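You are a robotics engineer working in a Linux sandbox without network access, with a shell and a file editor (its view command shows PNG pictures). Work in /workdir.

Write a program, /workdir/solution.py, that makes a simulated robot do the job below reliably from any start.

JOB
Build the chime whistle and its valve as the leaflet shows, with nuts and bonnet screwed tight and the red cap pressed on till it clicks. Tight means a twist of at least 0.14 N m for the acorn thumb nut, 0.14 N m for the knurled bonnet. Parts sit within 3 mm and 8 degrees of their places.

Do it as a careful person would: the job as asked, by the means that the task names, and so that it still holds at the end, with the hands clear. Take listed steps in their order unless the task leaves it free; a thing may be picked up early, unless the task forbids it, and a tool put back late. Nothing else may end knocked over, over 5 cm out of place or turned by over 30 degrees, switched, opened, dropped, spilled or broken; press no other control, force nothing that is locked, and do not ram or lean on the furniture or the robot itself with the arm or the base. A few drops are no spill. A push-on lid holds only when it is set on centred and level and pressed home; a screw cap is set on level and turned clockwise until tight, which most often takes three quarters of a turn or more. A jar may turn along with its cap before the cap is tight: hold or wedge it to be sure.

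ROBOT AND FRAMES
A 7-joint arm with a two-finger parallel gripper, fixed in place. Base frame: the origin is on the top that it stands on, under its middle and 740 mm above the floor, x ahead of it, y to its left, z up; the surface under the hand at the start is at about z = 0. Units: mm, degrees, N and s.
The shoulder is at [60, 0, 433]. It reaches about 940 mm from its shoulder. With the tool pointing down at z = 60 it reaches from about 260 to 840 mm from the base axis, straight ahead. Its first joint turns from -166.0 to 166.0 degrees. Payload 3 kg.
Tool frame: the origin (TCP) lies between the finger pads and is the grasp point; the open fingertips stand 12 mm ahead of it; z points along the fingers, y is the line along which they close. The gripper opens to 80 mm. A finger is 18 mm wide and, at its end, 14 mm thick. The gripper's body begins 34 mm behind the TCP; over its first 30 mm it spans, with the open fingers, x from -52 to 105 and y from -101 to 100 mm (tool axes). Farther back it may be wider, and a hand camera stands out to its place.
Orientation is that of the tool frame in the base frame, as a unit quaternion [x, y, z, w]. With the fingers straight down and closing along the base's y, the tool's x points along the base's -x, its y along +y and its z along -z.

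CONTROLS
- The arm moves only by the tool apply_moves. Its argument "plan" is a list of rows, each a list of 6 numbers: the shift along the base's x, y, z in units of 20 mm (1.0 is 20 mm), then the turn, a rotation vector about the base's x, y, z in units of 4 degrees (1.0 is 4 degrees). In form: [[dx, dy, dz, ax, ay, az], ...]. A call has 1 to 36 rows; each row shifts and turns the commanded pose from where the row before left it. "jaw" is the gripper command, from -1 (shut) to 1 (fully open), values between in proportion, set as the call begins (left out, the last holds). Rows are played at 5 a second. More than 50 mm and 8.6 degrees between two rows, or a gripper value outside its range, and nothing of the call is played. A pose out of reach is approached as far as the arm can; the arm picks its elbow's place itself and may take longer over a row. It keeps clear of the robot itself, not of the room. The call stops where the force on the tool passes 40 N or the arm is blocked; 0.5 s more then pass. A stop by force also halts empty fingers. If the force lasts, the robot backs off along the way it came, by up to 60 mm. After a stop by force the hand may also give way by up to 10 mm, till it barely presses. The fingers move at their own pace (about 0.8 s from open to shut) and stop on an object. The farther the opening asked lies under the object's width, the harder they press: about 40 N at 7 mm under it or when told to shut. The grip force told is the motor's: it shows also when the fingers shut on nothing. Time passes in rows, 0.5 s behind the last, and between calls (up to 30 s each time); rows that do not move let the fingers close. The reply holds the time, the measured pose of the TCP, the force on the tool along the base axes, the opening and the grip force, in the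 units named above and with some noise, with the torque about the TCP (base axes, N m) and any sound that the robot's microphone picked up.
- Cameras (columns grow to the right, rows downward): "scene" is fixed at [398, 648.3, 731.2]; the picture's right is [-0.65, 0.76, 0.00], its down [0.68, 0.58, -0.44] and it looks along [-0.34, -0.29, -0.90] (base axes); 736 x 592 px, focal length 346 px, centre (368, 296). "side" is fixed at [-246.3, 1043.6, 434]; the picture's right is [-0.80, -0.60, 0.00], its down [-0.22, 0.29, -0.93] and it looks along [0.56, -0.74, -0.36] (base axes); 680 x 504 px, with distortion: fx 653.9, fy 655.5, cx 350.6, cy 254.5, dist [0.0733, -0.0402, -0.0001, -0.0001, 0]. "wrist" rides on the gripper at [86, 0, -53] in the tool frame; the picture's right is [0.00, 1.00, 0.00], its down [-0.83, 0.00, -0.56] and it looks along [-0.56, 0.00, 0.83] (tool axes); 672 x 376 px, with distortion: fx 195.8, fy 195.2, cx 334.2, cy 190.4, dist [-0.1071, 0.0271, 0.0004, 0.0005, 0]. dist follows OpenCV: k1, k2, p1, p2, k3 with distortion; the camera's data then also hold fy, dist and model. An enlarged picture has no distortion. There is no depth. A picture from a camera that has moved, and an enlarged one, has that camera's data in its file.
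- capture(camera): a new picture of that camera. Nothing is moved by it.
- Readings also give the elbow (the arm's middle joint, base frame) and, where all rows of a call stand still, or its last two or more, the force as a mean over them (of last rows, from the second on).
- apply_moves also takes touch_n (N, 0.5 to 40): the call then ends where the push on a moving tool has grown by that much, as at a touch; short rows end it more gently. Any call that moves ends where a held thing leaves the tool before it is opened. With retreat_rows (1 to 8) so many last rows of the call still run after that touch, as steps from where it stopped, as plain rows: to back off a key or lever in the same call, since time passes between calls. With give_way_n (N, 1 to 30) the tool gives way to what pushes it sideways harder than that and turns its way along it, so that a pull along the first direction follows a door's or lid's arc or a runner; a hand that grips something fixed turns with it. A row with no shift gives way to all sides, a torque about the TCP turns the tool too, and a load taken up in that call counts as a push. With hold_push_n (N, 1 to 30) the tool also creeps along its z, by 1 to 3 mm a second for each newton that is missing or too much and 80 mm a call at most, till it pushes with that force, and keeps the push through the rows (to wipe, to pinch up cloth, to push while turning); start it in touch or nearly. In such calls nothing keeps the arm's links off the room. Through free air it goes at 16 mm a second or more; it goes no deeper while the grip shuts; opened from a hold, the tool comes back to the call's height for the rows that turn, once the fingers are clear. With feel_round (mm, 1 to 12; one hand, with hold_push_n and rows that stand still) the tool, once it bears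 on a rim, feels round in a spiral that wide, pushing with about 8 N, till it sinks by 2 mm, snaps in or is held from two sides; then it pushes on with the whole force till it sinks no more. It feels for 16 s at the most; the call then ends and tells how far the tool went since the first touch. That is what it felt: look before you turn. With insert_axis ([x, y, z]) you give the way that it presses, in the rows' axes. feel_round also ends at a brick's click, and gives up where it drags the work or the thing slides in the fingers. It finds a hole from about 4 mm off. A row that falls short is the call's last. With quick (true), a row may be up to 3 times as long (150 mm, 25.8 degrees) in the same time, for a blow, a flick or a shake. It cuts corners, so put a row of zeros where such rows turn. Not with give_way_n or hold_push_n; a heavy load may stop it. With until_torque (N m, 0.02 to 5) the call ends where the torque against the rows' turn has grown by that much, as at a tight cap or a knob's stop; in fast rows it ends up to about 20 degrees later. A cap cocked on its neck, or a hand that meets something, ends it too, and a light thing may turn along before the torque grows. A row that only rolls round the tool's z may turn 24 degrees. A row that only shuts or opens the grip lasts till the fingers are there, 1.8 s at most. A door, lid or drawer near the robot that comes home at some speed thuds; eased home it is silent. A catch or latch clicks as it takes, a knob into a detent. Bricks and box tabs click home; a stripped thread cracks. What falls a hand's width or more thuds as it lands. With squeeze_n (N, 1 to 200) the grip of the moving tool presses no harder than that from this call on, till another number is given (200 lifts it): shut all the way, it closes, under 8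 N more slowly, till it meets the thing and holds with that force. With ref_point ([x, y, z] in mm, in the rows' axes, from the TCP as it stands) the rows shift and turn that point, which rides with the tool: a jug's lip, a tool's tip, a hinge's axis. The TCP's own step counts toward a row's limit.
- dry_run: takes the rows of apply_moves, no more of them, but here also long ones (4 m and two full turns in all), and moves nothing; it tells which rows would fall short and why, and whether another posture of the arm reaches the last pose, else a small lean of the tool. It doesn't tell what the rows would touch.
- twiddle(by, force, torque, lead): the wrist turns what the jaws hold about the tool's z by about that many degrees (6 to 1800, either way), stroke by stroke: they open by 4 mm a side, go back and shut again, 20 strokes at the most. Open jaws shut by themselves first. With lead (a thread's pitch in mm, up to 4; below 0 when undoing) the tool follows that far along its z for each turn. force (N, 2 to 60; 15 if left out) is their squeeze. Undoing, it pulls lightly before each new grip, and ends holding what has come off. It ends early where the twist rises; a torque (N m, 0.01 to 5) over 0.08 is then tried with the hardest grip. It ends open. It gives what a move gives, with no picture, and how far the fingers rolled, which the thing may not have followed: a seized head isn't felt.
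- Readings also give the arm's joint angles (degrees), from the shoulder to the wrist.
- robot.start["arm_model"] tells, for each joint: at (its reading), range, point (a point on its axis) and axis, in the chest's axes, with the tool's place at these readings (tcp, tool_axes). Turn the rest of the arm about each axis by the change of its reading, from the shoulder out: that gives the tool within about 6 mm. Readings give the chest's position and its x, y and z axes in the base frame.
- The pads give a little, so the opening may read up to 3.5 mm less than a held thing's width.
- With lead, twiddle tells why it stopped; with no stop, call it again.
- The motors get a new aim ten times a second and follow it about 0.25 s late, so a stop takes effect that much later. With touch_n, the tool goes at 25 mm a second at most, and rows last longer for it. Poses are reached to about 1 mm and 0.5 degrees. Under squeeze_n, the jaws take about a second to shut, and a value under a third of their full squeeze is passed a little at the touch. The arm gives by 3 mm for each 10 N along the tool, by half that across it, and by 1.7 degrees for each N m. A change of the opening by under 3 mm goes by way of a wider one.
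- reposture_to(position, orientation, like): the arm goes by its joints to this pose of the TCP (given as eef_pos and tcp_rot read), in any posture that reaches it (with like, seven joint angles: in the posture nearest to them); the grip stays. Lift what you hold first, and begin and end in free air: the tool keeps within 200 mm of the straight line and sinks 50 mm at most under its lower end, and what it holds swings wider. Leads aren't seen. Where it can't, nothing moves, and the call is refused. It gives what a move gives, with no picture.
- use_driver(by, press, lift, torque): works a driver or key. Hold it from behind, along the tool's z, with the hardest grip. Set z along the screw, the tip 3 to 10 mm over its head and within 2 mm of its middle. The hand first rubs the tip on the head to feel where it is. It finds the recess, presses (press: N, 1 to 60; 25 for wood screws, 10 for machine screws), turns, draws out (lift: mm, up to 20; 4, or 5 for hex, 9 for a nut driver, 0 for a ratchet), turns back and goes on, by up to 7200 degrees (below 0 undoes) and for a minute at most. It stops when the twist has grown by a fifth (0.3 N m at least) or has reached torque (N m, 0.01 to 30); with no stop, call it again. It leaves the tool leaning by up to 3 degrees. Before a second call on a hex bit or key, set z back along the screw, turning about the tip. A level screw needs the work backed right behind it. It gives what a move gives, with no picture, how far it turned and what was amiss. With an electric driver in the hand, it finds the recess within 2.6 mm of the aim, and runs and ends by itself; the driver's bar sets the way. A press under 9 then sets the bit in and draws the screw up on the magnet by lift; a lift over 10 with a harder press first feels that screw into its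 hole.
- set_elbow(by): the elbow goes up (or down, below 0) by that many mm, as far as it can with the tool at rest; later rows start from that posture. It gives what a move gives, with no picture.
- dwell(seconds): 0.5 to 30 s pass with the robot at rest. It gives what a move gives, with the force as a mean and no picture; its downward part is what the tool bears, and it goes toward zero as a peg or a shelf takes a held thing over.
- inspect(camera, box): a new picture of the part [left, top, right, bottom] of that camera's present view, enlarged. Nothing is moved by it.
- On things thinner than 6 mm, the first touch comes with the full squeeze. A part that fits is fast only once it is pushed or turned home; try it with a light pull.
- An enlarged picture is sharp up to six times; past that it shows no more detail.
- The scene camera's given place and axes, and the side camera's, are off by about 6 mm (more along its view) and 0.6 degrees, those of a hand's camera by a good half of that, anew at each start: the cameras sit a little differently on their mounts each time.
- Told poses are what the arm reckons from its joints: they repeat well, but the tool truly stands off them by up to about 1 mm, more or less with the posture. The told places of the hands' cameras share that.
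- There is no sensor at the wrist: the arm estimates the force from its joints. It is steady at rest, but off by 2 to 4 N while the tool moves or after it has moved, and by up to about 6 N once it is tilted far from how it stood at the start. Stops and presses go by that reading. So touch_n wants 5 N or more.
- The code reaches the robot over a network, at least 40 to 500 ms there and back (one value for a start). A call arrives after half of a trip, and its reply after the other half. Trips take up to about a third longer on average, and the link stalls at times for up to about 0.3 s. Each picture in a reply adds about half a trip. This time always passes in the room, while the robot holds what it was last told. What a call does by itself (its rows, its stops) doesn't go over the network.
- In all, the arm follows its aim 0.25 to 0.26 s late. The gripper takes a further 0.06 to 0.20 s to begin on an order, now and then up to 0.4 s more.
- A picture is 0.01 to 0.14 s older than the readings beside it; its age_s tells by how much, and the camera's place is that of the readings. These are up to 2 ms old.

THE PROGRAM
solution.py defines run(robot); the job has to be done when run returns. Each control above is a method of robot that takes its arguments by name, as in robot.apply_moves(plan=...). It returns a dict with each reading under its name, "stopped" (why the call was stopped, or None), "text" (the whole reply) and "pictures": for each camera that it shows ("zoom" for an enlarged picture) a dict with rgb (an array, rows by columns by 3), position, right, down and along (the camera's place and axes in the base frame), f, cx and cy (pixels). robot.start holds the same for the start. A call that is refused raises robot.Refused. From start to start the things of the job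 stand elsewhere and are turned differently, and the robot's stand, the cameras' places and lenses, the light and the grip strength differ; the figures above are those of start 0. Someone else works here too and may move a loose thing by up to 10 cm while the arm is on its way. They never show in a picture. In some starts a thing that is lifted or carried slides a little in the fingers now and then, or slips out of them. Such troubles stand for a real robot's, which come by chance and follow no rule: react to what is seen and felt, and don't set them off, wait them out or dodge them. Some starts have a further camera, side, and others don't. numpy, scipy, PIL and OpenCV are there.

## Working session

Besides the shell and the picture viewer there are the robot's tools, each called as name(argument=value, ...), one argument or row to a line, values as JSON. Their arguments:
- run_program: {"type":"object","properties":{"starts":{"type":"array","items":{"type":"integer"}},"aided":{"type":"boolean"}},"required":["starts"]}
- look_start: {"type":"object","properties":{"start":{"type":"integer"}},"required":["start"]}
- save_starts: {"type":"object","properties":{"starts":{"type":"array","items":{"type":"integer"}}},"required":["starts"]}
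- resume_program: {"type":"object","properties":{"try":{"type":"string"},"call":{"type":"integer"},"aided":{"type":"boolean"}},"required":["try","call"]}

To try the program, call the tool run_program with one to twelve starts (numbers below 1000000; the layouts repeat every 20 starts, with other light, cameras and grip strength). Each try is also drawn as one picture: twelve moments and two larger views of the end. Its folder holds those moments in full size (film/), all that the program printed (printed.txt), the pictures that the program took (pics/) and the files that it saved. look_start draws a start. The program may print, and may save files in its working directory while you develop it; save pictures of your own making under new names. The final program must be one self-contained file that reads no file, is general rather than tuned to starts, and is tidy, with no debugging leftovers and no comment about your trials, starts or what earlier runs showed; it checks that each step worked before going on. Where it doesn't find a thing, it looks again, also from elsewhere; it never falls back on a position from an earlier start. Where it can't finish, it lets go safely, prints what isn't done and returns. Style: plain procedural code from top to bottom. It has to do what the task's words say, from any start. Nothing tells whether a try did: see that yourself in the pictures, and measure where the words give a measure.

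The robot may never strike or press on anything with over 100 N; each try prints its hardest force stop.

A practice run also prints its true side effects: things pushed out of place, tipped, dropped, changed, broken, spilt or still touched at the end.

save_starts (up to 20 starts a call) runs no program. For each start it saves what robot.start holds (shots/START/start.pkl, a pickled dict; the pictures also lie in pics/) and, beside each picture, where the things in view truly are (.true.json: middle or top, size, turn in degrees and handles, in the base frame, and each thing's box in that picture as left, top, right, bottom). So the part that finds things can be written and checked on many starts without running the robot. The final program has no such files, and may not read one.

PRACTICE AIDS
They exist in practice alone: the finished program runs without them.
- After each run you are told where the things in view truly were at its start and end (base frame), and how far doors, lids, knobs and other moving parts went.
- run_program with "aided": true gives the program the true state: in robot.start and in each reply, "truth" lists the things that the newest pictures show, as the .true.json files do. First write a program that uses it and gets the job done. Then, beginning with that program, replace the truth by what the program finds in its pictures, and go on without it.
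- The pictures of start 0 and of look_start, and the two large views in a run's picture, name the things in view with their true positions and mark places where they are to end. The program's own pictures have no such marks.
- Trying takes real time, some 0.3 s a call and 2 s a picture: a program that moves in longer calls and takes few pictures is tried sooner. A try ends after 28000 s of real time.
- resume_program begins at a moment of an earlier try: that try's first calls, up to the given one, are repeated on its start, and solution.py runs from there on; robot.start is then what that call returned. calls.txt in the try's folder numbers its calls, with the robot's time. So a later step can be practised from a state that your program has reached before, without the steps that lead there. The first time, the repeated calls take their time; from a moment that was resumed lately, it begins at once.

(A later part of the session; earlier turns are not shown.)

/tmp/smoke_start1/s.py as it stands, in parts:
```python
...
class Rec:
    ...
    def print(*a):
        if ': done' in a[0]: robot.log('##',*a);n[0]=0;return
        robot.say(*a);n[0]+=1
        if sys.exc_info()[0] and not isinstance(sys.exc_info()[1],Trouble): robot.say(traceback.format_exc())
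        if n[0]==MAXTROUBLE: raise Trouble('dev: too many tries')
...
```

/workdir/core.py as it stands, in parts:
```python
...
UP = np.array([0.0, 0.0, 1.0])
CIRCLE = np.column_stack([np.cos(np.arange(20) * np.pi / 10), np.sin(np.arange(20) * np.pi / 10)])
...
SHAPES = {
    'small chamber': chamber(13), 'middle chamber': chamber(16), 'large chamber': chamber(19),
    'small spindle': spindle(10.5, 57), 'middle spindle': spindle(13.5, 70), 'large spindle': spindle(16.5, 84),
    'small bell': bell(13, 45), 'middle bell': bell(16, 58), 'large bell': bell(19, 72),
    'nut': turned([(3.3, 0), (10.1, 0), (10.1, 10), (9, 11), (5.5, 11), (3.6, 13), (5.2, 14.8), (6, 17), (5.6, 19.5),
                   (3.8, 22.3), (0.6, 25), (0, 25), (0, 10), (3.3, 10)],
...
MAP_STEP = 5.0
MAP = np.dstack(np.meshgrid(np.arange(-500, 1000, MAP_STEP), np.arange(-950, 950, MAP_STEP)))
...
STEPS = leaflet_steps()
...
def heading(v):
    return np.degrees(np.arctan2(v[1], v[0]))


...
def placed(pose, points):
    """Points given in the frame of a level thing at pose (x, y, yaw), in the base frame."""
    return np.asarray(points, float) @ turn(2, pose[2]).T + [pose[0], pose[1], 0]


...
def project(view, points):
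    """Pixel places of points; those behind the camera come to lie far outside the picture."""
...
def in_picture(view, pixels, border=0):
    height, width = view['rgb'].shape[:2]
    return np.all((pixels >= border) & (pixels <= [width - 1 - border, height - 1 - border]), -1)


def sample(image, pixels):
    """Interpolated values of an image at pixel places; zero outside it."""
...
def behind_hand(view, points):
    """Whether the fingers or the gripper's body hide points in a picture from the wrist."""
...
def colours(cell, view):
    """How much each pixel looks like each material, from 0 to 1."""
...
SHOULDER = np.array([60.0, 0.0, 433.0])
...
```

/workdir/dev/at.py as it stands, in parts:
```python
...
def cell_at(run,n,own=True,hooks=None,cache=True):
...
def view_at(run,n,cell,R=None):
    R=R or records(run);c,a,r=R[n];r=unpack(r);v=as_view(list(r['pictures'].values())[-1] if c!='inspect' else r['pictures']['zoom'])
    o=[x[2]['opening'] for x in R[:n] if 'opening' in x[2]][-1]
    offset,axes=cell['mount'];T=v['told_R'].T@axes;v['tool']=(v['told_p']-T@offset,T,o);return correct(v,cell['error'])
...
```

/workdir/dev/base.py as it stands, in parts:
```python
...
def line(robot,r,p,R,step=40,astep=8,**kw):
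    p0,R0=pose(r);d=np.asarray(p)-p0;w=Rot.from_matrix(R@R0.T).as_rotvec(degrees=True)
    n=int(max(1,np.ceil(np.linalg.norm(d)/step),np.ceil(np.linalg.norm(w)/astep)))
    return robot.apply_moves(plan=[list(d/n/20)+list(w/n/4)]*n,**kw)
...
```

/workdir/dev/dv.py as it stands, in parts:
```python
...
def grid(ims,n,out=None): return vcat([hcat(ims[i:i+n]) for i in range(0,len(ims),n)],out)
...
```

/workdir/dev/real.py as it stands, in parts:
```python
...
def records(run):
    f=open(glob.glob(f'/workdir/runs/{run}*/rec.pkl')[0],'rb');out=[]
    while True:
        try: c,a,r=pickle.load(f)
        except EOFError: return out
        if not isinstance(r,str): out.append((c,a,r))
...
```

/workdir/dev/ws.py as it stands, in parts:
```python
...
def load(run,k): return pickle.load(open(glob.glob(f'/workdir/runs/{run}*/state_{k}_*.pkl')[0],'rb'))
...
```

```bash
cd /workdir; cat src/30_camera.py; cat src/45_furniture.py
```

```text
# ---------------------------------------------------------------- pictures

def as_view(picture):
    """A picture with its camera: told_p and told_R as reported, p and R as corrected."""
    axes = np.array([picture['right'], picture['down'], picture['along']], float)
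    u, _, vt = np.linalg.svd(axes)
    place = np.array(picture['position'], float)
    return dict(rgb=np.asarray(picture['rgb']), p=place, R=u @ vt, told_p=place, told_R=u @ vt,
                f=np.array([picture['f'], picture.get('fy', picture['f'])], float),
                c=np.array([picture['cx'], picture['cy']], float) - 0.5, dist=picture.get('dist'))


def correct(view, error):
    """Applies a mounting error (shift in mm, turn in degrees, both in the camera's axes)."""
    view['p'] = view['told_p'] + error[:3] @ view['told_R']
    view['R'] = spin(error[3:]) @ view['told_R']
    return view


def project(view, points):
    """Pixel places of points; those behind the camera come to lie far outside the picture."""
    q = (np.asarray(points, float) - view['p']) @ view['R'].T
    xy = q[..., :2] / np.maximum(q[..., 2:], 1e-3)
    if view['dist'] is not None:
        r2 = np.minimum((xy ** 2).sum(-1, keepdims=True), 4.0)
        xy = xy * (1 + view['dist'][0] * r2 + view['dist'][1] * r2 ** 2)
    return xy * view['f'] / np.maximum(np.abs(xy * view['f']).max(-1, keepdims=True) / 2e4, 1) + view['c']


def sight(view, pixels):
    """Unit rays through pixels."""
    seen = (np.asarray(pixels, float) - view['c']) / view['f']
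    xy = seen
    if view['dist'] is not None:
        for _ in range(12):
            r2 = np.minimum((xy ** 2).sum(-1, keepdims=True), 4.0)
            xy = seen / (1 + view['dist'][0] * r2 + view['dist'][1] * r2 ** 2)
    return unit(xy @ view['R'][:2] + view['R'][2])


def at_height(view, pixels, z):
    rays = sight(view, pixels)
    return view['p'] + rays * ((z - view['p'][2]) / np.minimum(rays[..., 2:], -1e-3))


def in_picture(view, pixels, border=0):
    height, width = view['rgb'].shape[:2]
    return np.all((pixels >= border) & (pixels <= [width - 1 - border, height - 1 - border]), -1)


def sample(image, pixels):
    """Interpolated values of an image at pixel places; zero outside it."""
    flat = pixels.reshape(-1, 2).astype(np.float32)
    count = len(flat)
    flat = np.vstack([flat, np.zeros((-count % 512 + 512, 2), np.float32)]).reshape(-1, 512, 2)
    values = cv2.remap(image, flat, None, cv2.INTER_LINEAR)
    return values.reshape((-1,) + image.shape[2:])[:count].reshape(pixels.shape[:-1] + image.shape[2:])


def gradients(view):
    """Colour gradients in which changes of hue count for more than changes of brightness."""
    if 'gradients' not in view:
        log = np.log(cv2.GaussianBlur(view['rgb'].astype(np.float32), (0, 0), 1.2) + 12)
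        tone = np.dstack([0.6 * log.mean(2), 1.5 * (log[..., 0] - log[..., 1]), log[..., 2] - log[..., :2].mean(2)])
        view['gradients'] = [cv2.Sobel(tone, cv2.CV_32F, dx, 1 - dx, scale=0.125) for dx in (1, 0)]
    return view['gradients']


# ---------------------------------------------------------------- fitting models to edges

def outline(shape, foot, axis, eye, step=1.0):
    """Points on the edges of a turned part that can be seen from the eye, and their directions."""
    frame = frame_about(axis, eye - foot + 1e-6)
    far, _, high = (eye - foot) @ frame
    profile, normal = shape['profile'], shape['normal']
    points, tangents = [], []
    for k, (r, h) in enumerate(profile):
        phi = np.linspace(0, 2 * np.pi, max(12, int(2 * np.pi * r / step)), endpoint=False)
        facing = [n[0] * (far * np.cos(phi) - r) + n[1] * (high - h) > 0 for n in (normal[k - 1], normal[k])]
        phi = phi[(facing[0] | facing[1]) if shape['sharp'][k] else (facing[0] != facing[1]) & (r > 0.5)]
        points.append(np.column_stack([r * np.cos(phi), r * np.sin(phi), np.full(len(phi), h)]))
        tangents.append(np.column_stack([-np.sin(phi), np.cos(phi), 0 * phi]))
        dr, dh = profile[(k + 1) % len(profile)] - profile[k]
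        cosine = (r * normal[k, 0] - normal[k, 1] * (high - h)) / (far * normal[k, 0] + 1e-9)
        if dh > 0 and abs(cosine) < 1:
            count = max(1, int(np.hypot(dr, dh) / step))
            share = (np.arange(count)[:, None] + 0.5) / count
            for sine in (np.sqrt(1 - cosine ** 2), -np.sqrt(1 - cosine ** 2)):
                way = np.array([dr * cosine, dr * sine, dh])
                points.append([r * cosine, r * sine, h] + share * way)
                tangents.append(np.tile(unit(way), (count, 1)))
    points, tangents = np.vstack(points), np.vstack(tangents)
    reach = np.arange(0.8, np.hypot(2 * shape['radius'], shape['height']), 0.7)
    path = points[:, None] + unit([far, 0, high] - points)[:, None] * reach[:, None]
    rows = np.clip(np.rint(path[..., 2] * 10 + 1).astype(int), 0, shape['solid'].shape[0] - 1)
    columns = np.minimum(np.rint(np.hypot(path[..., 0], path[..., 1]) * 10).astype(int), shape['solid'].shape[1] - 1)
    clear = ~shape['solid'][rows, columns].any(1)
    return foot + points[clear] @ frame.T, tangents[clear] @ frame.T


def edge_profiles(view, points, tangents, span):
    """Edge strength across model edges, span mm to either side of each."""
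    pixels = project(view, points)
    along = unit(project(view, points + 0.2 * tangents) - pixels)
    across = along[:, ::-1] * [1, -1]
    scale = view['f'][0] / np.median((points - view['p']) @ view['R'][2])
    offsets = np.arange(-int(span * scale) - 3, int(span * scale) + 4, 1.0)
    spots = pixels[:, None] + offsets[:, None] * across[:, None]
    slope = 0
    for slide in (-2, 0, 2):
        gx, gy = (sample(g, spots + slide * along[:, None]) for g in gradients(view))
        slope = slope + gx * across[:, None, :1] + gy * across[:, None, 1:]
    strength = np.linalg.norm(slope, axis=2) / 3 * in_picture(view, spots, 3)
    return pixels, across, offsets, strength, scale


def fit_edges(views, model, start, prior, spans, keep=None):
    """Fits parameters so that the model's edges lie on the pictures' edges.

    model(view, values) gives visible edge points, their directions and a function that projects
    those points for other values. prior holds how far each value may be expected to stray from
    start; spans are the search widths in mm, round by round. Gives the values, the share of the
    model's edges that found support, and the values' standard errors."""
    values, prior = np.array(start, float), np.array(prior, float)
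    support, normal = 0.0, np.diag(prior ** -2)
    for span in spans:
        rows = []
        for view in views:
            points, tangents, reproject = model(view, values)
            use = in_picture(view, project(view, points), 4) & ~behind_hand(view, points)
            if keep is not None:
                use &= keep(view, points)
            if use.sum() < 8:
                continue
            pixels, across, offsets, strength, scale = edge_profiles(view, points[use], tangents[use], 2 * span)
            left, middle, right = strength[:, :-2], strength[:, 1:-1], strength[:, 2:]
            peak = (middle > left) & (middle >= right)
            where = offsets[1:-1] + 0.5 * np.clip((right - left) / np.maximum(2 * middle - left - right, 1e-6), -1, 1)
            worth = peak * middle ** 2 / (middle ** 2 + EDGE_CONTRAST ** 2)
            jacobian = np.stack([((reproject(values + 0.01 * e)[use] - pixels) * across).sum(1) / 0.01
                                 for e in np.eye(len(values))], 1)
            rows.append((jacobian / scale, where / scale, worth, np.full(len(pixels), np.hypot(span, 0.7 / scale))))
        if not rows:
            return values, 0.0, prior
        change = np.zeros(len(values))
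        for _ in range(5):
            normal, pull, found = np.diag(prior ** -2), (start - values) / prior ** 2, []
            for jacobian, where, worth, width in rows:
                vote = worth * np.exp(-0.5 * ((where - (jacobian @ change)[:, None]) / width[:, None]) ** 2)
                found.append(vote.max(1))
                vote = vote / (vote.sum(1, keepdims=True) + 0.3) / (8 * width[:, None] ** 2)
                normal += jacobian.T @ (jacobian * vote.sum(1)[:, None])
                pull += jacobian.T @ (vote * where).sum(1)
            change = np.linalg.solve(normal, pull)
        values = values + change
        support = np.concatenate(found).mean()
    return values, support, np.sqrt(np.diag(np.linalg.inv(normal)))


def behind_hand(view, points):
    """Whether the fingers or the gripper's body hide points in a picture from the wrist."""
    hidden = np.zeros(points.shape[:-1], bool)
    if 'tool' in view:
        p, R, opening = view['tool']
        local, eye = (points - p) @ R, (view['p'] - p) @ R
        for low, high in hand_boxes(opening)[:7]:
            hidden |= crosses_box(local, eye, low - 0.7, high + 0.7)
    return hidden


def paint(view, image, points, value):
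    """Fills the outline of a convex body, or of as much of it as lies before the camera."""
    depth = (points - view['p']) @ view['R'][2] - 8
    a, b = np.nonzero((depth[:, None] > 0) & (depth < 0))
    points = np.vstack([points[depth > 0], points[a] + (points[b] - points[a]) * (depth[a] / (depth[a] - depth[b]))[:, None]])
    if len(points):
        cv2.fillConvexPoly(image, cv2.convexHull(np.rint(project(view, points)).astype(np.int32)), value)


def uncovered(view):
    """A mask of the pixels that do not show the hand."""
    if 'uncovered' not in view:
        view['uncovered'] = np.ones(view['rgb'].shape[:2], np.float32)
        p, R, opening = view['tool']
        for low, high in hand_boxes(opening)[:7]:
            paint(view, view['uncovered'], p + box_edges(low - 1.5, high + 1.5, 10)[0] @ R.T, 0)
    return view['uncovered']


def part_model(shape, pose_of, step=1.0):
    """The edge model of a turned part whose foot and axis are pose_of(values)."""
    def model(view, values):
        foot, axis = pose_of(values)
        points, tangents = outline(shape, foot, axis, view['p'], step)

        def reproject(other):
            new_foot, new_axis = pose_of(other)
            return project(view, new_foot + (points - foot) + np.cross(np.cross(axis, new_axis), points - foot))
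        return points, tangents, reproject
    return model


def best_shift(view, points, tangents, span):
    """The shift across the line of sight, of up to span mm, that lays edges best on the picture."""
    use = in_picture(view, project(view, points), 4) & ~behind_hand(view, points)
    if use.sum() < 8:
        return np.zeros(3)
    points = points[use]
    pixels = project(view, points)
    across = unit(project(view, points + 0.2 * tangents[use]) - pixels)[:, ::-1] * [1, -1]
    scale = view['f'][0] / np.median((points - view['p']) @ view['R'][2])
    steps = np.arange(-span * scale, span * scale + 1, max(1.5, span * scale / 24))
    shifts = np.stack(np.meshgrid(steps, steps), -1).reshape(-1, 2)
    every = max(1, len(pixels) // 200)
    gx, gy = (sample(g, pixels[::every] + shifts[:, None]) for g in gradients(view))
    strength = ((gx * across[::every, :1] + gy * across[::every, 1:]) ** 2).sum(2)
    other = ((gx * across[::every, 1:] - gy * across[::every, :1]) ** 2).sum(2)
    score = (strength / (strength + 3 * other + EDGE_CONTRAST ** 2)).mean(1)
    return shifts[score.argmax()] / scale @ view['R'][:2]
# ---------------------------------------------------------------- finding the big things

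def disc(size):
    return cv2.getStructuringElement(cv2.MORPH_ELLIPSE, (size, size))


def on_map(layer, spots):
    return sample(layer, (spots[..., :2] - MAP[0, 0]) / MAP_STEP)


def from_above(cell, views, colour, z):
    """A map of one material at height z, put together from several pictures."""
    points = np.dstack([MAP, np.full(MAP.shape[:2], float(z))])
    total, weights = 0.4e-4, 1e-4
    for view in views:
        pixels = project(view, points)
        weight = (sample(uncovered(view), pixels) > 0.99) * (600 / np.linalg.norm(points - view['p'], axis=2)) ** 6
        total, weights = total + weight * sample(colours(cell, view)[colour], pixels), weights + weight
    return (total / weights).astype(np.float32)


def best_place(patches, yaws, allowed):
    """The pose (x, y, yaw) at which rectangular patches, each with its own map, add up to most."""
    count = int(max(np.hypot(*np.abs(box).max(0)) for _, box in patches) / MAP_STEP) + 1
    offsets = MAP_STEP * np.dstack(np.meshgrid(*[np.arange(-count, count + 1)] * 2))
    crop = tuple(slice(max(0, index.min() - count), index.max() + count) for index in np.nonzero(allowed))
    best = (-np.inf, None)
    for yaw in yaws:
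        local, kernels = offsets @ turn(2, yaw)[:2, :2], {}
        for layer, (low, high) in patches:
            inside = np.all((local > low) & (local < high), 2).astype(np.float32)
            kernels[id(layer)] = layer, kernels.get(id(layer), (0, 0))[1] + inside / (inside.sum() * len(patches))
        score = allowed[crop] * sum(cv2.filter2D(layer[crop], -1, kernel, borderType=cv2.BORDER_CONSTANT) for layer, kernel in kernels.values())
        if score.max() > best[0]:
            best = score.max(), np.append(MAP[crop].reshape(-1, 2)[score.argmax()], yaw)
    return best


def strips(half_x, half_y, inner, outer):
    """Four strips along the sides of a rectangle, from inner to outer mm outside it."""
    return [np.array(box) * side for side in (1, -1) for box in (
        [(half_x + inner, -half_y), (half_x + outer, half_y)][::side], [(-half_x, half_y + inner), (half_x, half_y + outer)][::side])]


def near(place, reach):
    return np.linalg.norm(MAP - place[:2], axis=2) < reach


def fit_leaflet(views, pose, spans):
    points, tangents = (column @ turn(1, LEAFLET_LEAN).T for column in box_edges(*LEAFLET, 8))

    def model(view, values):
        return placed(values, points), tangents @ turn(2, values[2]).T, lambda other: project(view, placed(other, points))
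    return fit_edges(views, model, pose, [10, 10, 3], spans)[0]


def paper_contrast(cell, views, pose):
    """How much more paper there is just inside the leaflet's border than just outside it."""
    border = box_edges(*LEAFLET, 8)[0]
    outward = np.isclose(border, LEAFLET[1]) * 1.0 - np.isclose(border, LEAFLET[0])
    inside, outside = (placed(pose, (border + step * outward) @ turn(1, LEAFLET_LEAN).T) for step in (-5, 7))
    total = 0
    for view in views:
        pixels = project(view, np.array([inside, outside]))
        paper = sample(colours(cell, view)['paper'], pixels)
        total += np.dot(paper[0] - paper[1], sample(uncovered(view), pixels).min(0))
    return total


def fit_board(views, pose, prior, spans):
    """Fits a board to its upper edges and, in enlarged pictures, to its lower ones too."""
    def model(view, values):
        points, tangents = box_edges(*BOARD, 5, relative(values, view['p']))
        use = points[:, 2] > (-1 if view['dist'] is None else 9)
        return placed(values, points[use]), tangents[use] @ turn(2, values[2]).T, lambda other: project(view, placed(other, points[use]))
    values, support, _ = fit_edges(views, model, pose, prior, spans)
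    return values if support > 0.5 else pose


def find_manifold(cell, views, allowed, least):
    """The manifold's place, with its two ends not yet told apart; None if it is not in the pictures."""
    ground = from_above(cell, views, 'table', 0) + from_above(cell, views, 'wood', 10)
    plate, bar = from_above(cell, views, 'grey', PLATE[1, 2]), from_above(cell, views, 'brass', BAR[1, 2])
    patches = [(plate, box) for box in strips(*PLATE[1, :2], -20, -3)[1::2]] + [(bar, np.array([(-85, -11), (85, 11)]))] * 2
    score, pose = best_place(patches + [(ground, box) for box in strips(*PLATE[1, :2], 6, 22)], np.arange(0, 180, 5), allowed)
    return pose if score > least else None


def find_furniture(cell, views):
    """Finds the leaflet on its easel, the wall behind it and the two boards."""
    table, wood, paper = (from_above(cell, views, *layer) for layer in (('table', 0), ('wood', BOARD[1, 2]), ('paper', 0)))
    ground, half = table + wood, LEAFLET[1, 1]
    patches = [(paper, np.array([(2, y), (22, y + half / 2)])) for y in np.arange(-2, 2) * half / 2]
    patches += [(ground, np.array([(-22, -half), (-3, half)]))] * 3
    patches += [(ground, np.array([(-5, y), (10, y + 25)])) for y in (-half - 35, half + 10)]
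    away = heading(cell['manifold'] - SHOULDER)
    facing = [best_place(patches, [yaw], near(placed([*cell['manifold'][:2], yaw], [230, 0, 0]), 210)) for yaw in away + np.arange(-90, 91, 3)]
    score, pose = max(facing, key=lambda found: found[0])
    if score > 0.6:
        fits = [fit_leaflet(views, pose + turn(2, pose[2])[:, 1] * shift, [14, 10, 7, 5, 3, 2]) for shift in range(-60, 61, 20)]
        pose = cell['leaflet'] = max(fits, key=lambda fit: paper_contrast(cell, views, fit))
    patches = [(table, np.array([(-25, -520), (0, 520)])), (1 - ground, np.array([(0, -520), (25, 520)]))]
    behind = np.append(placed(pose, [WALL, 0, 0])[:2], pose[2])
    wall = best_place(patches, pose[2] + np.arange(-12, 13), near(behind, 130))[1]
    cell['wall'] = behind if abs(relative(wall, behind)[0]) < 20 and abs(wall[2] - pose[2]) < 4 else wall
    top = cv2.morphologyEx((ground > 0.3).astype(np.uint8), cv2.MORPH_CLOSE, disc(25)) & near(cell['manifold'], 900)
    level = np.dstack([MAP, np.zeros(MAP.shape[:2])])
    sheet = relative(pose, level)
    top &= (relative(cell['wall'], level)[..., 0] < -15) & ((sheet[..., 0] < 10) | (np.abs(sheet[..., 1]) > half))
    cell['table'], cell['boards'] = (top & (box_distance(MAP, *STAND[:, :2]) > -40)).astype(np.float32), []
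    allowed = near(cell['manifold'], 600)
    for _ in range(2):
        patches = [(wood, box) for box in strips(*BOARD[1, :2], -30, -2)] + [(table, box) for box in strips(*BOARD[1, :2], 2, 16)]
        score, pose = best_place(patches, np.arange(0, 180, 4), allowed)
        if score > 0.55:
            cell['boards'].append(pose)
            allowed &= ~near(pose, 220)
```

```bash
cd /workdir; ls runs/027_start226 runs/027_start226/film | head -40; grep -l "arm was blocked" runs/02*/trace.txt; grep -B3 "arm was blocked" runs/02[0-6]*/trace.txt | cut -c1-260 | tail -8; for f in runs/027_start226/pics/000*.json; do echo $f; cat $f | cut -c1-400; done; grep -c "no way there" runs/02[67]*/trace.txt
```

```text
runs/027_start226:
calls.txt
film
film.png
pics
printed.txt
rec.pkl
solution.py
trace.txt

runs/027_start226/film:
00_0s.png
01_7s.png
02_18s.png
03_18s.png
04_25s.png
05_31s.png
06_41s.png
07_47s.png
08_53s.png
09_53s.png
10_59s.png
11_62s.png
runs/023_start113/trace.txt
runs/027_start226/trace.txt
runs/023_start113/trace.txt-157 inspect box=[297, 182, 367, 329] ->
runs/023_start113/trace.txt-158 apply_m plan=3x[ 0.  0. 65.  0.  0.  0.] -> tim=268.4 eef=[298.1, 47.2, 123.5] for=[-0.2, 0.5, -1.7] wri=[0.03, -0.2, -0.01] ope=12.6 joi=[11.8, 18.1, -18.0, 160.3, -115.2, -6.0, -70.0]
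runs/023_start113/trace.txt-159 apply_m plan=3x[-49.4  -9.8  45.4   0.    0.    0. ] -> tim=269.9 eef=[273.9, 41.2, 148.6] for=[-0.6, 0.1, -0.9] wri=[-0.11, -0.2, 0.1] ope=12.6 joi=[32.5, 12.6, -40.9, 166.1, -115.8, -9.7, -71.4]
runs/023_start113/trace.txt:    TEXT stops so far: 1 | stopped in row 3: the arm was blocked (arm near the robot's body); the commanded pose is now the measured one
runs/027_start226/pics/000_scene.json
{"position": [221.0, 497.9, 731.1], "right": [-0.9196, -0.3929, 0.0], "down": [-0.3607, 0.8443, -0.3963], "along": [0.1557, -0.3645, -0.9181], "f": 254.8, "cx": 368.0, "cy": 296.0, "age_s": 0.11}
runs/027_start226/pics/000_side.json
{"position": [-258.3, 953.2, 353.5], "right": [-0.7156, -0.6986, 0.0], "down": [-0.1809, 0.1853, -0.9659], "along": [0.6747, -0.6911, -0.259], "f": 683.9, "cx": 350.6, "cy": 254.5, "fy": 685.6, "dist": [0.0733, -0.0402, -0.0001, -0.0001, 0], "model": "radial", "age_s": 0.123}
runs/027_start226/pics/000_wrist.json
{"position": [395.3, -60.5, 356.0], "right": [0.0003, 1.0, 0.0009], "down": [0.827, -0.0007, 0.5622], "along": [0.5622, 0.0006, -0.827], "f": 195.8, "cx": 334.2, "cy": 190.4, "fy": 195.2, "dist": [-0.1071, 0.0271, 0.0004, 0.0005, 0], "model": "radial", "age_s": 0.109}
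runs/026_start203/trace.txt:0
runs/026_start204/trace.txt:2
runs/026_start205/trace.txt:0
runs/026_start206/trace.txt:4
runs/027_start207/trace.txt:2
runs/027_start208/trace.txt:143
runs/027_start209/trace.txt:1
runs/027_start210/trace.txt:0
runs/027_start212/trace.txt:4
runs/027_start214/trace.txt:0
runs/027_start215/trace.txt:5
runs/027_start226/trace.txt:3
```

View /workdir/runs/027_start226/film.png

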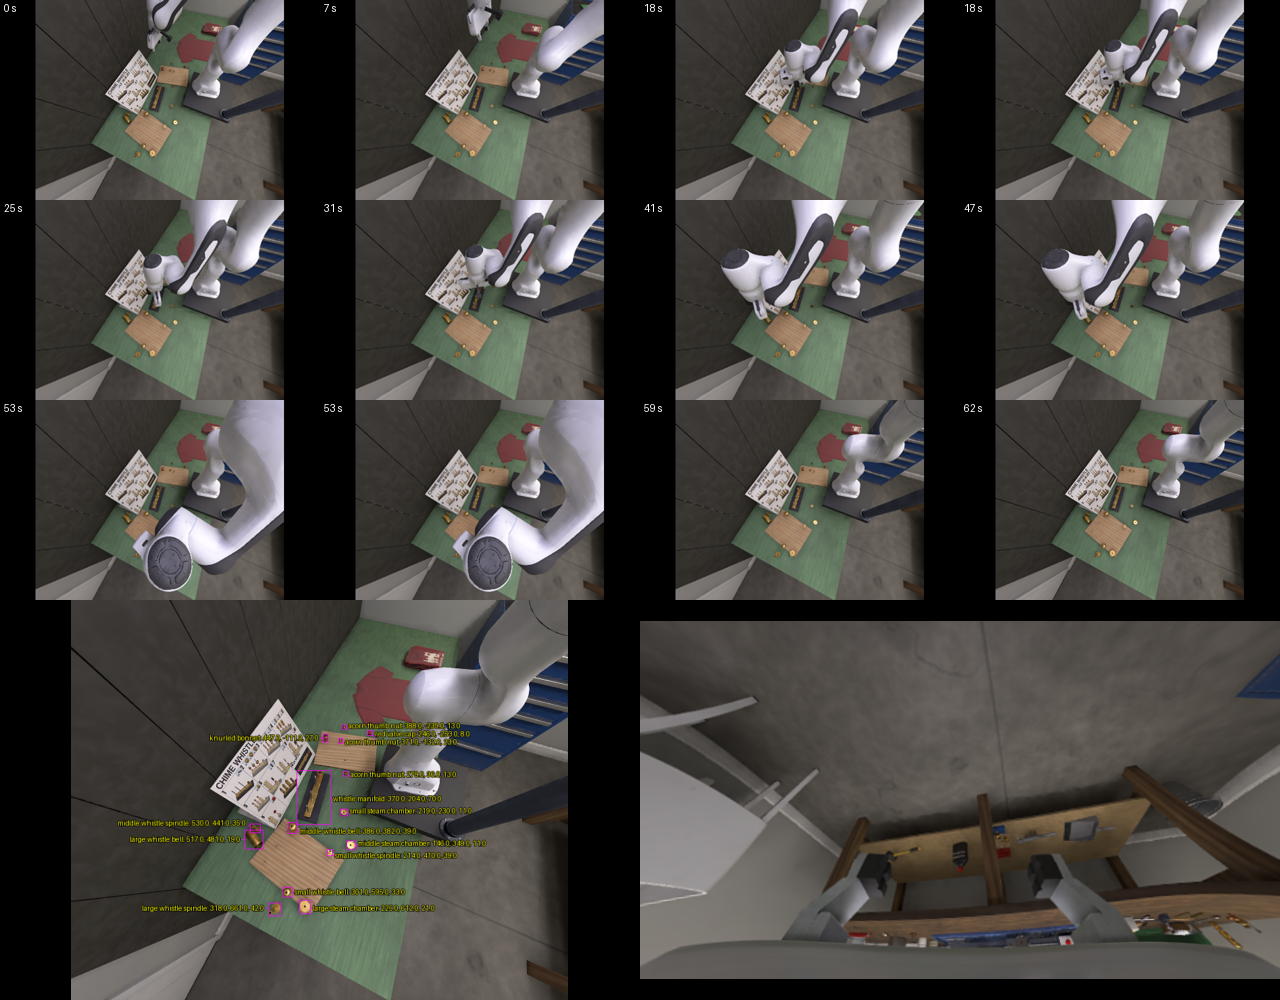

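```bash
cd /workdir; grep -A1 "no way there" runs/02[3-7]*/trace.txt | grep -v REFUSED | grep -v '^--' | grep -v start208 | sed -e 's/for=.*joi/joi/' | cut -c1-210 | head -50
```

```text
runs/023_start101/trace.txt-15 repostu -> tim=24.9 eef=[353.9, -151.5, 260.9] joi=[21.9, -31.8, -59.9, 167.3, -53.9, 37.4, 28.1]
runs/023_start101/trace.txt-16 repostu -> tim=26.0 eef=[346.3, -150.6, 249.8] joi=[26.2, -34.5, -66.8, 167.5, -59.4, 39.4, 30.8]
runs/023_start101/trace.txt-17 apply_m plan=1x[ -8.1   2.6 -13.    1.1   0.6   0.3] -> tim=26.8 eef=[337.4, -147.9, 236.9] joi=[26.8, -32.8, -69.4, 168.5, -59.9, 37.2, 29.9]
runs/023_start101/trace.txt-18 apply_m plan=1x[ -8.3   5.1 -15.    1.2   0.8   0.5] -> tim=28.0 eef=[329.8, -143.4, 221.9] joi=[25.0, -25.8, -68.0, 169.9, -54.7, 30.2, 25.5]
runs/023_start101/trace.txt-19 apply_m plan=1x[ -8.6   7.6 -16.7   1.3   0.9   0.7] -> tim=28.8 eef=[321.2, -135.9, 205.1] joi=[27.5, -21.2, -70.9, 171.1, -52.2, 25.5, 22.6]
runs/023_start113/trace.txt-110 repostu -> tim=195.5 eef=[337.5, -104.7, 181.7] joi=[-49.5, 13.6, 49.7, 158.7, 109.6, -20.0, 19.5]
runs/023_start113/trace.txt-160 repostu -> tim=271.9 eef=[371.3, -55.5, 160.1] joi=[9.0, 9.1, -31.2, 162.8, -85.7, 0.2, -75.9]
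runs/023_start113/trace.txt-253 repostu -> tim=407.4 eef=[369.5, -129.2, 174.9] joi=[1.3, 10.1, -36.1, 156.2, -111.2, -3.8, -29.0]
runs/024_start108/trace.txt-35 repostu -> tim=57.6 eef=[-183.9, 533.5, 279.1] joi=[97.0, 16.2, 17.6, 124.7, -10.9, 32.7, 7.7]
runs/024_start108/trace.txt-36 repostu -> tim=59.3 eef=[-314.4, 471.8, 280.3] joi=[106.8, 18.7, 21.5, 121.7, -8.3, 33.3, -11.9]
runs/024_start108/trace.txt-37 apply_m plan=4x[-60.2 -42.8   2.2   0.1   0.8  15.2] -> tim=62.0 eef=[-375.2, 429.1, 282.6] joi=[108.3, 20.6, 27.0, 119.8, -9.3, 34.0, -19.7]
runs/024_start108/trace.txt-38 apply_m plan=4x[-55.1 -50.    3.4   0.2   1.2  15.1] -> tim=64.0 eef=[-430.6, 379.5, 286.0] joi=[102.1, 25.2, 40.6, 117.4, -17.9, 36.0, -23.1]
runs/024_start108/trace.txt-53 repostu -> tim=85.6 eef=[-75.5, 350.9, 278.7] joi=[98.0, -8.8, 14.7, 151.9, -1.8, 47.9, -172.6]
runs/024_start108/trace.txt-54 apply_m plan=4x[-72.  -21.8  -4.9   0.   -1.1   8.2] -> tim=88.4 eef=[-101.6, 342.3, 276.7] joi=[145.2, -8.6, -29.4, 150.9, -10.2, 48.9, -164.8]
runs/024_start108/trace.txt-55 apply_m plan=4x[-70.4 -38.1  -4.2  -0.   -0.4   8.2] -> tim=89.5 eef=[-101.4, 342.4, 276.7] joi=[145.2, -8.6, -29.4, 151.0, -10.1, 48.8, -164.8]
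runs/024_start108/trace.txt-56 apply_m plan=4x[-64.9 -54.2  -2.3  -0.2   0.3   8.2] -> tim=90.6 eef=[-101.3, 342.4, 276.7] joi=[145.2, -8.6, -29.4, 151.0, -10.1, 48.8, -164.8]
runs/024_start108/trace.txt-57 apply_m plan=4x[-55.6 -69.1   1.1  -0.6   1.    8.1] -> tim=91.7 eef=[-101.3, 342.4, 276.7] joi=[145.2, -8.6, -29.4, 151.0, -10.1, 48.8, -164.8]
runs/024_start108/trace.txt-58 apply_m plan=4x[-42.9 -81.8   5.9  -1.1   1.5   8. ] -> tim=92.8 eef=[-101.3, 342.4, 276.7] joi=[145.2, -8.6, -29.4, 151.0, -10.1, 48.8, -164.8]
runs/024_start108/trace.txt-59 apply_m plan=5x[-27.2 -91.3  11.9  -1.8   1.9   7.8] -> tim=94.0 eef=[-101.3, 342.4, 276.7] joi=[145.2, -8.6, -29.4, 151.0, -10.1, 48.8, -164.8]
runs/025_start108/trace.txt-46 repostu -> tim=79.8 eef=[-92.1, 558.2, 285.3] joi=[83.7, 17.4, 21.4, 119.9, -4.2, 44.6, -92.9]
runs/025_start108/trace.txt-47 repostu -> tim=81.3 eef=[-272.7, 513.9, 285.0] joi=[97.7, 22.5, 25.3, 114.1, -4.9, 44.1, -78.3]
runs/025_start108/trace.txt-48 repostu -> tim=82.7 eef=[-358.5, 468.8, 285.7] joi=[106.2, 24.7, 25.6, 111.3, -4.1, 43.9, -72.1]
runs/025_start108/trace.txt-49 apply_m plan=5x[-79.1 -58.8   0.8  -1.3   1.5   1.3] -> tim=84.6 eef=[-437.7, 409.7, 286.1] joi=[110.0, 27.9, 31.3, 108.7, -7.4, 43.1, -62.8]
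runs/025_start108/trace.txt-138 repostu -> tim=250.5 eef=[-277.7, 501.1, 264.8] joi=[105.2, 24.3, 22.2, 113.0, -26.2, 48.9, 100.5]
runs/025_start108/trace.txt-139 apply_m plan=7x[-126.4 -106.3    4.8    0.1    0.9   23.3] -> tim=253.8 eef=[-404.9, 395.4, 270.1] joi=[105.8, 28.0, 38.6, 112.2, -36.1, 50.7, 99.1]
runs/025_start108/trace.txt-140 apply_m plan=7x[ -96.2 -134.3   16.6    0.8    2.1   23. ] -> tim=256.6 eef=[-500.4, 260.8, 287.0] joi=[100.0, 41.4, 64.9, 110.6, -56.2, 60.0, 102.1]
runs/025_start108/trace.txt-202 apply_m plan=3x[  2.1 -53.3  22.8  -1.5   1.4   5.4] -> tim=371.4 eef=[-498.9, 320.6, 308.6] joi=[108.9, 36.1, 46.3, 98.1, -17.6, 62.2, -117.5]
runs/025_start108/trace.txt-203 apply_m plan=3x[ 10.9 -50.   14.9  -1.1   0.8   4.7] -> tim=373.1 eef=[-488.5, 271.3, 324.2] joi=[100.1, 34.9, 58.4, 105.6, -20.4, 61.7, -116.0]
runs/025_start108/trace.txt-204 apply_m plan=3x[ 18.3 -45.8   7.5  -0.7   0.4   4. ] -> tim=374.6 eef=[-469.9, 224.7, 331.4] joi=[90.4, 36.8, 71.3, 113.1, -25.6, 62.1, -112.9]
runs/025_start108/trace.txt-205 apply_m plan=2x[ 24.8 -40.    0.5  -0.3  -0.    3.2] -> tim=376.6 eef=[-444.9, 185.2, 332.7] joi=[80.5, 54.3, 87.5, 119.5, -45.0, 69.9, -99.6]
runs/025_start108/trace.txt-206 apply_m plan=2x[ 30.5 -32.8  -5.6   0.2  -0.3   2.4] -> tim=378.6 eef=[-415.0, 151.9, 327.1] joi=[78.9, 81.5, 98.5, 124.7, -65.2, 88.5, -86.9]
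runs/025_start108/trace.txt-207 apply_m plan=2x[ 35.3 -24.8 -10.4   0.7  -0.4   1.5] -> tim=379.7 eef=[-412.1, 150.0, 325.4] joi=[78.5, 81.5, 98.5, 125.4, -65.1, 88.3, -86.7]
runs/025_start108/trace.txt-208 apply_m plan=2x[ 39.4 -16.2 -13.9   1.3  -0.5   0.7] -> tim=380.8 eef=[-412.1, 150.1, 325.4] joi=[78.5, 81.5, 98.5, 125.3, -65.1, 88.3, -86.7]
runs/025_start108/trace.txt-209 apply_m plan=2x[ 43.   -7.6 -15.8   1.9  -0.4  -0.2] -> tim=382.0 eef=[-412.1, 150.1, 325.4] joi=[78.5, 81.5, 98.5, 125.3, -65.1, 88.3, -86.7]
runs/025_start108/trace.txt-265 repostu -> tim=474.6 eef=[-193.6, 539.6, 282.5] joi=[93.4, 17.5, 21.1, 122.9, -1.1, 33.0, -34.4]
runs/025_start108/trace.txt-266 repostu -> tim=476.8 eef=[-327.0, 444.9, 283.5] joi=[103.4, 17.2, 26.9, 124.4, -3.1, 32.5, -33.0]
runs/025_start108/trace.txt-267 apply_m plan=7x[-102.7 -128.6    2.9    0.4    0.2   16.2] -> tim=480.7 eef=[-430.6, 315.5, 286.6] joi=[81.5, 34.0, 66.3, 123.5, -40.2, 40.1, -8.0]
runs/025_start108/trace.txt-284 repostu -> tim=512.9 eef=[-11.9, 312.5, 280.5] joi=[78.9, -21.5, 24.1, 163.1, 20.0, 46.9, -144.8]
runs/025_start108/trace.txt-285 apply_m plan=2x[-42.2  -7.7   1.    0.4   0.2   3.1] -> tim=514.8 eef=[-53.5, 305.2, 282.0] joi=[88.3, -20.9, 21.6, 162.9, 20.1, 45.9, -140.8]
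runs/025_start108/trace.txt-286 apply_m plan=2x[-41.3 -13.4   0.9   0.3   0.3   3.1] -> tim=517.7 eef=[-94.8, 291.7, 283.0] joi=[155.3, -26.2, -44.9, 162.9, -15.9, 44.1, -110.4]
runs/025_start108/trace.txt-287 apply_m plan=2x[-39.6 -19.    0.9   0.2   0.4   3.1] -> tim=518.8 eef=[-94.7, 291.6, 282.9] joi=[155.3, -26.2, -45.0, 163.0, -15.8, 44.0, -110.5]
runs/025_start108/trace.txt-288 apply_m plan=2x[-37.1 -24.3   0.9   0.1   0.4   3.1] -> tim=520.0 eef=[-94.7, 291.6, 282.9] joi=[155.3, -26.2, -45.0, 163.0, -15.8, 44.0, -110.5]
runs/025_start108/trace.txt-289 apply_m plan=2x[-34.  -29.4   0.9   0.    0.4   3.1] -> tim=521.2 eef=[-94.7, 291.6, 282.9] joi=[155.3, -26.2, -45.0, 163.0, -15.8, 44.0, -110.5]
runs/025_start108/trace.txt-290 apply_m plan=2x[-30.1 -34.    0.8  -0.1   0.4   3.1] -> tim=522.2 eef=[-95.7, 290.4, 282.8] joi=[155.3, -26.3, -44.8, 163.1, -15.7, 44.0, -110.3]
runs/025_start120/trace.txt-25 repostu -> tim=44.9 eef=[-235.2, 594.1, 282.1] joi=[97.4, 27.4, 19.7, 107.9, -7.7, 37.9, -21.0]
runs/025_start120/trace.txt-26 repostu -> tim=46.1 eef=[-339.4, 526.4, 283.5] joi=[107.2, 27.1, 20.5, 108.3, -6.5, 38.2, -26.2]
runs/025_start120/trace.txt-27 apply_m plan=6x[-90.5 -87.2   2.    0.3   0.2  15.1] -> tim=48.8 eef=[-430.9, 439.7, 285.7] joi=[112.6, 27.6, 26.4, 108.9, -9.7, 38.0, -28.3]
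runs/026_start204/trace.txt-211 repostu -> tim=414.1 eef=[354.8, 115.6, 189.9] joi=[48.4, 10.5, -44.0, 155.3, -119.4, -14.8, 16.7]
runs/026_start204/trace.txt-603 repostu -> tim=1495.6 eef=[356.8, -146.5, 152.5] joi=[-42.9, 13.9, 29.6, 157.8, 94.0, -4.2, 55.3]
runs/026_start206/trace.txt-37 repostu -> tim=67.1 eef=[-220.6, 521.7, 284.5] joi=[96.3, 16.7, 21.7, 123.7, -6.6, 33.0, -21.8]
```

```bash
cd /workdir; cat > /tmp/t.py <<'EOF'
from at import *
ims=[]
for run,n in (('027_start226',31),('027_start208',60),('026_start206',40),('027_start207',40),('027_start209',40),('027_start210',40),('027_start212',40),('027_start214',40),('027_start215',40),('026_start203',40),('026_start204',40),('026_start205',40)):
    c=cell_at(run,n)
    im=np.dstack([c['table']*120]*3).astype(np.uint8)
    px=lambda p:tuple(((p[:2]-MAP[0,0])/MAP_STEP).astype(int))
    cv2.circle(im,px(SHOULDER),5,(255,255,255),-1)
    for s,e in c['looks']: cv2.line(im,px(s),px(e),(255,255,0));cv2.circle(im,px(s),3,(255,0,0),-1)
    for p in c['loose']: cv2.circle(im,px(p['foot']),2,(0,255,255),-1)
    ims.append(txt(im[::-1].copy(),(run[-6:],)))
grid(ims,6,'/tmp/a.png')
EOF
dev/py /tmp/t.py
```

```text
(no output)
```

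View /tmp/a.png

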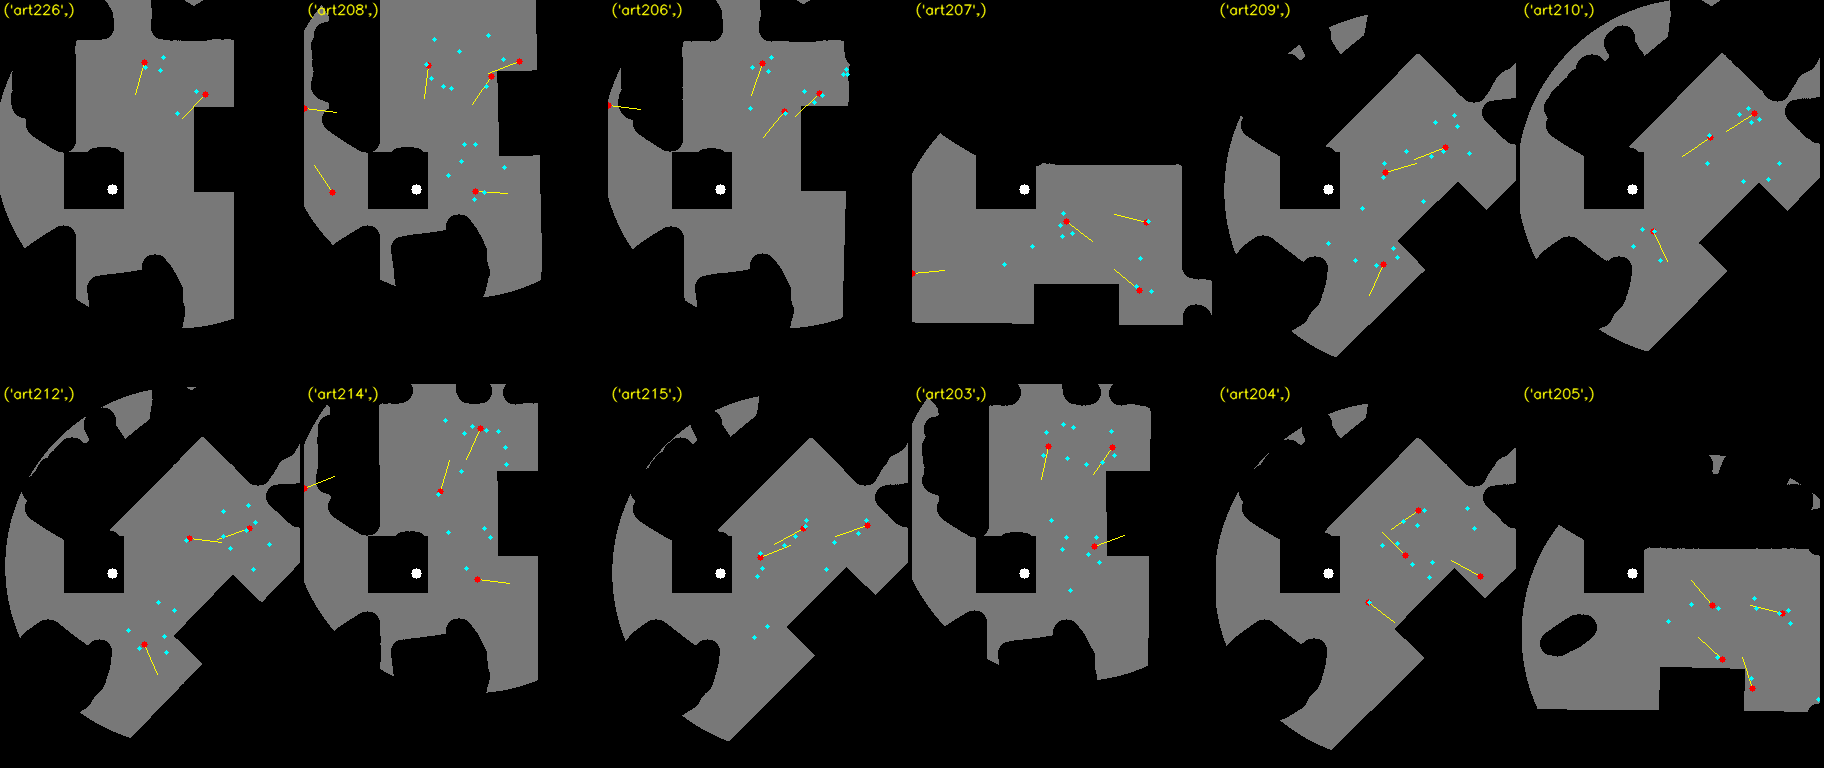

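```bash
cd /workdir; cat > /tmp/t.py <<'EOF'
from at import *
import json
D=[];H=[]
for f in sorted(glob.glob('shots/*/pics/*scene.true.json')):
    T=json.load(open(f));T=T if isinstance(T,list) else T.get('things',T)
    m=[t for t in T if 'manifold' in t['name']]
    for t in T:
        if m and any(k in t['name'] for k in('nut','spring','plunger','bell','chamber','spindle','cap','bonnet')):
            c=np.array(t.get('centre',t.get('top')))[:2];D.append(np.linalg.norm(c-m[0]['centre'][:2]));H.append(heading(c-SHOULDER[:2]))
print(len(D),np.sort(D)[-8:].round(),np.sort(H)[:8].round(),np.sort(H)[-8:].round())
def test(cell,v,name,height,low):
    step=[s for s in STEPS if s['name']==name][0]
    part=dict(name=name,axis=UP,foot=placed(cell['manifold'],step['over']*[1,1,0]+height*UP))
    zs=np.linspace(low,height+SHAPES[name]['height']-1,12)
    pts=np.array([part['foot']*[1,1,0]+[r*x,r*y,z] for z in zs for x,y in CIRCLE for r in [SHAPES[name]['profile'][:,0].max()*0.8 if name!='plunger' else 2]])
    px=project(v,pts);use=in_picture(v,px,2)&~behind_hand(v,pts)
    C=colours(cell,v)
    return use.mean().round(2),{k:sample(C[k],px[use]).mean().round(2) for k in('steel','grey','brass','red','wood','table')}
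for d in sorted(glob.glob('runs/02[3-7]_*')):
    run=os.path.basename(d);R=None
    for k,name,h,low in((13,'spring',44,66),(14,'plunger',65.5,86)):
        S=glob.glob(f'{d}/state_{k}_*.pkl')
        if S:
            R=R or records(run);n=int(S[0][:-4].split('_')[-1]);cell=pickle.load(open(S[0],'rb'))
            if R[n][0]!='inspect' or len(cell['built'])<2: continue
            print(run,name,n,*test(cell,view_at(run,n,cell,R),name,h,low))
EOF
dev/py /tmp/t.py | sed 's/np.float32//g'
```

```text
300 [464. 465. 470. 483. 483. 483. 509. 514.] [-126. -108. -106. -105.  -98.  -97.  -96.  -92.] [82. 82. 83. 83. 84. 84. 85. 85.]
023_start100 spring 465 1.0 {'steel': (0.75), 'grey': (0.76), 'brass': (0.01), 'red': (0.0), 'wood': (0.04), 'table': (0.14)}
023_start100 plunger 501 1.0 {'steel': (0.95), 'grey': (0.95), 'brass': (0.02), 'red': (0.0), 'wood': (0.03), 'table': (0.0)}
023_start101 spring 555 1.0 {'steel': (0.68), 'grey': (0.7), 'brass': (0.03), 'red': (0.0), 'wood': (0.07), 'table': (0.13)}
023_start101 plunger 579 1.0 {'steel': (0.5), 'grey': (0.5), 'brass': (0.0), 'red': (0.0), 'wood': (0.21), 'table': (0.03)}
024_start100 spring 580 1.0 {'steel': (0.74), 'grey': (0.76), 'brass': (0.01), 'red': (0.0), 'wood': (0.06), 'table': (0.11)}
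024_start100 plunger 644 1.0 {'steel': (0.93), 'grey': (0.93), 'brass': (0.0), 'red': (0.0), 'wood': (0.01), 'table': (0.0)}
024_start102 spring 631 1.0 {'steel': (0.88), 'grey': (0.92), 'brass': (0.0), 'red': (0.0), 'wood': (0.05), 'table': (0.0)}
024_start102 plunger 656 1.0 {'steel': (0.2), 'grey': (0.2), 'brass': (0.0), 'red': (0.0), 'wood': (0.05), 'table': (0.44)}
024_start111 spring 647 1.0 {'steel': (0.86), 'grey': (0.9), 'brass': (0.0), 'red': (0.0), 'wood': (0.05), 'table': (0.02)}
024_start111 plunger 673 1.0 {'steel': (0.23), 'grey': (0.24), 'brass': (0.0), 'red': (0.0), 'wood': (0.03), 'table': (0.52)}
026_start203 spring 466 1.0 {'steel': (0.88), 'grey': (0.91), 'brass': (0.01), 'red': (0.0), 'wood': (0.04), 'table': (0.0)}
026_start203 plunger 491 1.0 {'steel': (0.25), 'grey': (0.25), 'brass': (0.0), 'red': (0.0), 'wood': (0.04), 'table': (0.5)}
026_start204 spring 591 1.0 {'steel': (0.77), 'grey': (0.78), 'brass': (0.04), 'red': (0.0), 'wood': (0.09), 'table': (0.04)}
026_start204 plunger 619 1.0 {'steel': (0.15), 'grey': (0.15), 'brass': (0.01), 'red': (0.0), 'wood': (0.13), 'table': (0.47)}
026_start205 spring 485 1.0 {'steel': (0.74), 'grey': (0.77), 'brass': (0.02), 'red': (0.0), 'wood': (0.07), 'table': (0.09)}
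026_start205 plunger 509 1.0 {'steel': (0.25), 'grey': (0.25), 'brass': (0.0), 'red': (0.0), 'wood': (0.09), 'table': (0.54)}
027_start207 spring 565 1.0 {'steel': (0.79), 'grey': (0.84), 'brass': (0.01), 'red': (0.0), 'wood': (0.1), 'table': (0.02)}
027_start207 plunger 589 1.0 {'steel': (0.26), 'grey': (0.26), 'brass': (0.0), 'red': (0.0), 'wood': (0.08), 'table': (0.29)}
027_start208 spring 517 1.0 {'steel': (0.0), 'grey': (0.0), 'brass': (1.0), 'red': (0.0), 'wood': (0.0), 'table': (0.0)}
027_start208 plunger 554 1.0 {'steel': (0.27), 'grey': (0.69), 'brass': (0.0), 'red': (0.0), 'wood': (0.0), 'table': (0.31)}
027_start209 spring 511 1.0 {'steel': (0.68), 'grey': (0.73), 'brass': (0.02), 'red': (0.0), 'wood': (0.11), 'table': (0.07)}
027_start209 plunger 537 1.0 {'steel': (0.27), 'grey': (0.27), 'brass': (0.0), 'red': (0.0), 'wood': (0.12), 'table': (0.42)}
027_start210 spring 482 1.0 {'steel': (0.64), 'grey': (0.68), 'brass': (0.02), 'red': (0.0), 'wood': (0.11), 'table': (0.07)}
027_start210 plunger 508 1.0 {'steel': (0.21), 'grey': (0.21), 'brass': (0.05), 'red': (0.0), 'wood': (0.2), 'table': (0.43)}
027_start212 spring 500 1.0 {'steel': (0.75), 'grey': (0.84), 'brass': (0.02), 'red': (0.0), 'wood': (0.05), 'table': (0.04)}
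027_start212 plunger 525 1.0 {'steel': (0.17), 'grey': (0.17), 'brass': (0.0), 'red': (0.0), 'wood': (0.11), 'table': (0.49)}
027_start214 spring 527 1.0 {'steel': (0.66), 'grey': (0.68), 'brass': (0.15), 'red': (0.0), 'wood': (0.1), 'table': (0.01)}
027_start214 plunger 551 1.0 {'steel': (0.23), 'grey': (0.23), 'brass': (0.0), 'red': (0.0), 'wood': (0.06), 'table': (0.35)}
027_start215 spring 517 1.0 {'steel': (0.66), 'grey': (0.66), 'brass': (0.03), 'red': (0.0), 'wood': (0.06), 'table': (0.16)}
027_start215 plunger 541 1.0 {'steel': (0.44), 'grey': (0.47), 'brass': (0.0), 'red': (0.0), 'wood': (0.12), 'table': (0.29)}
```

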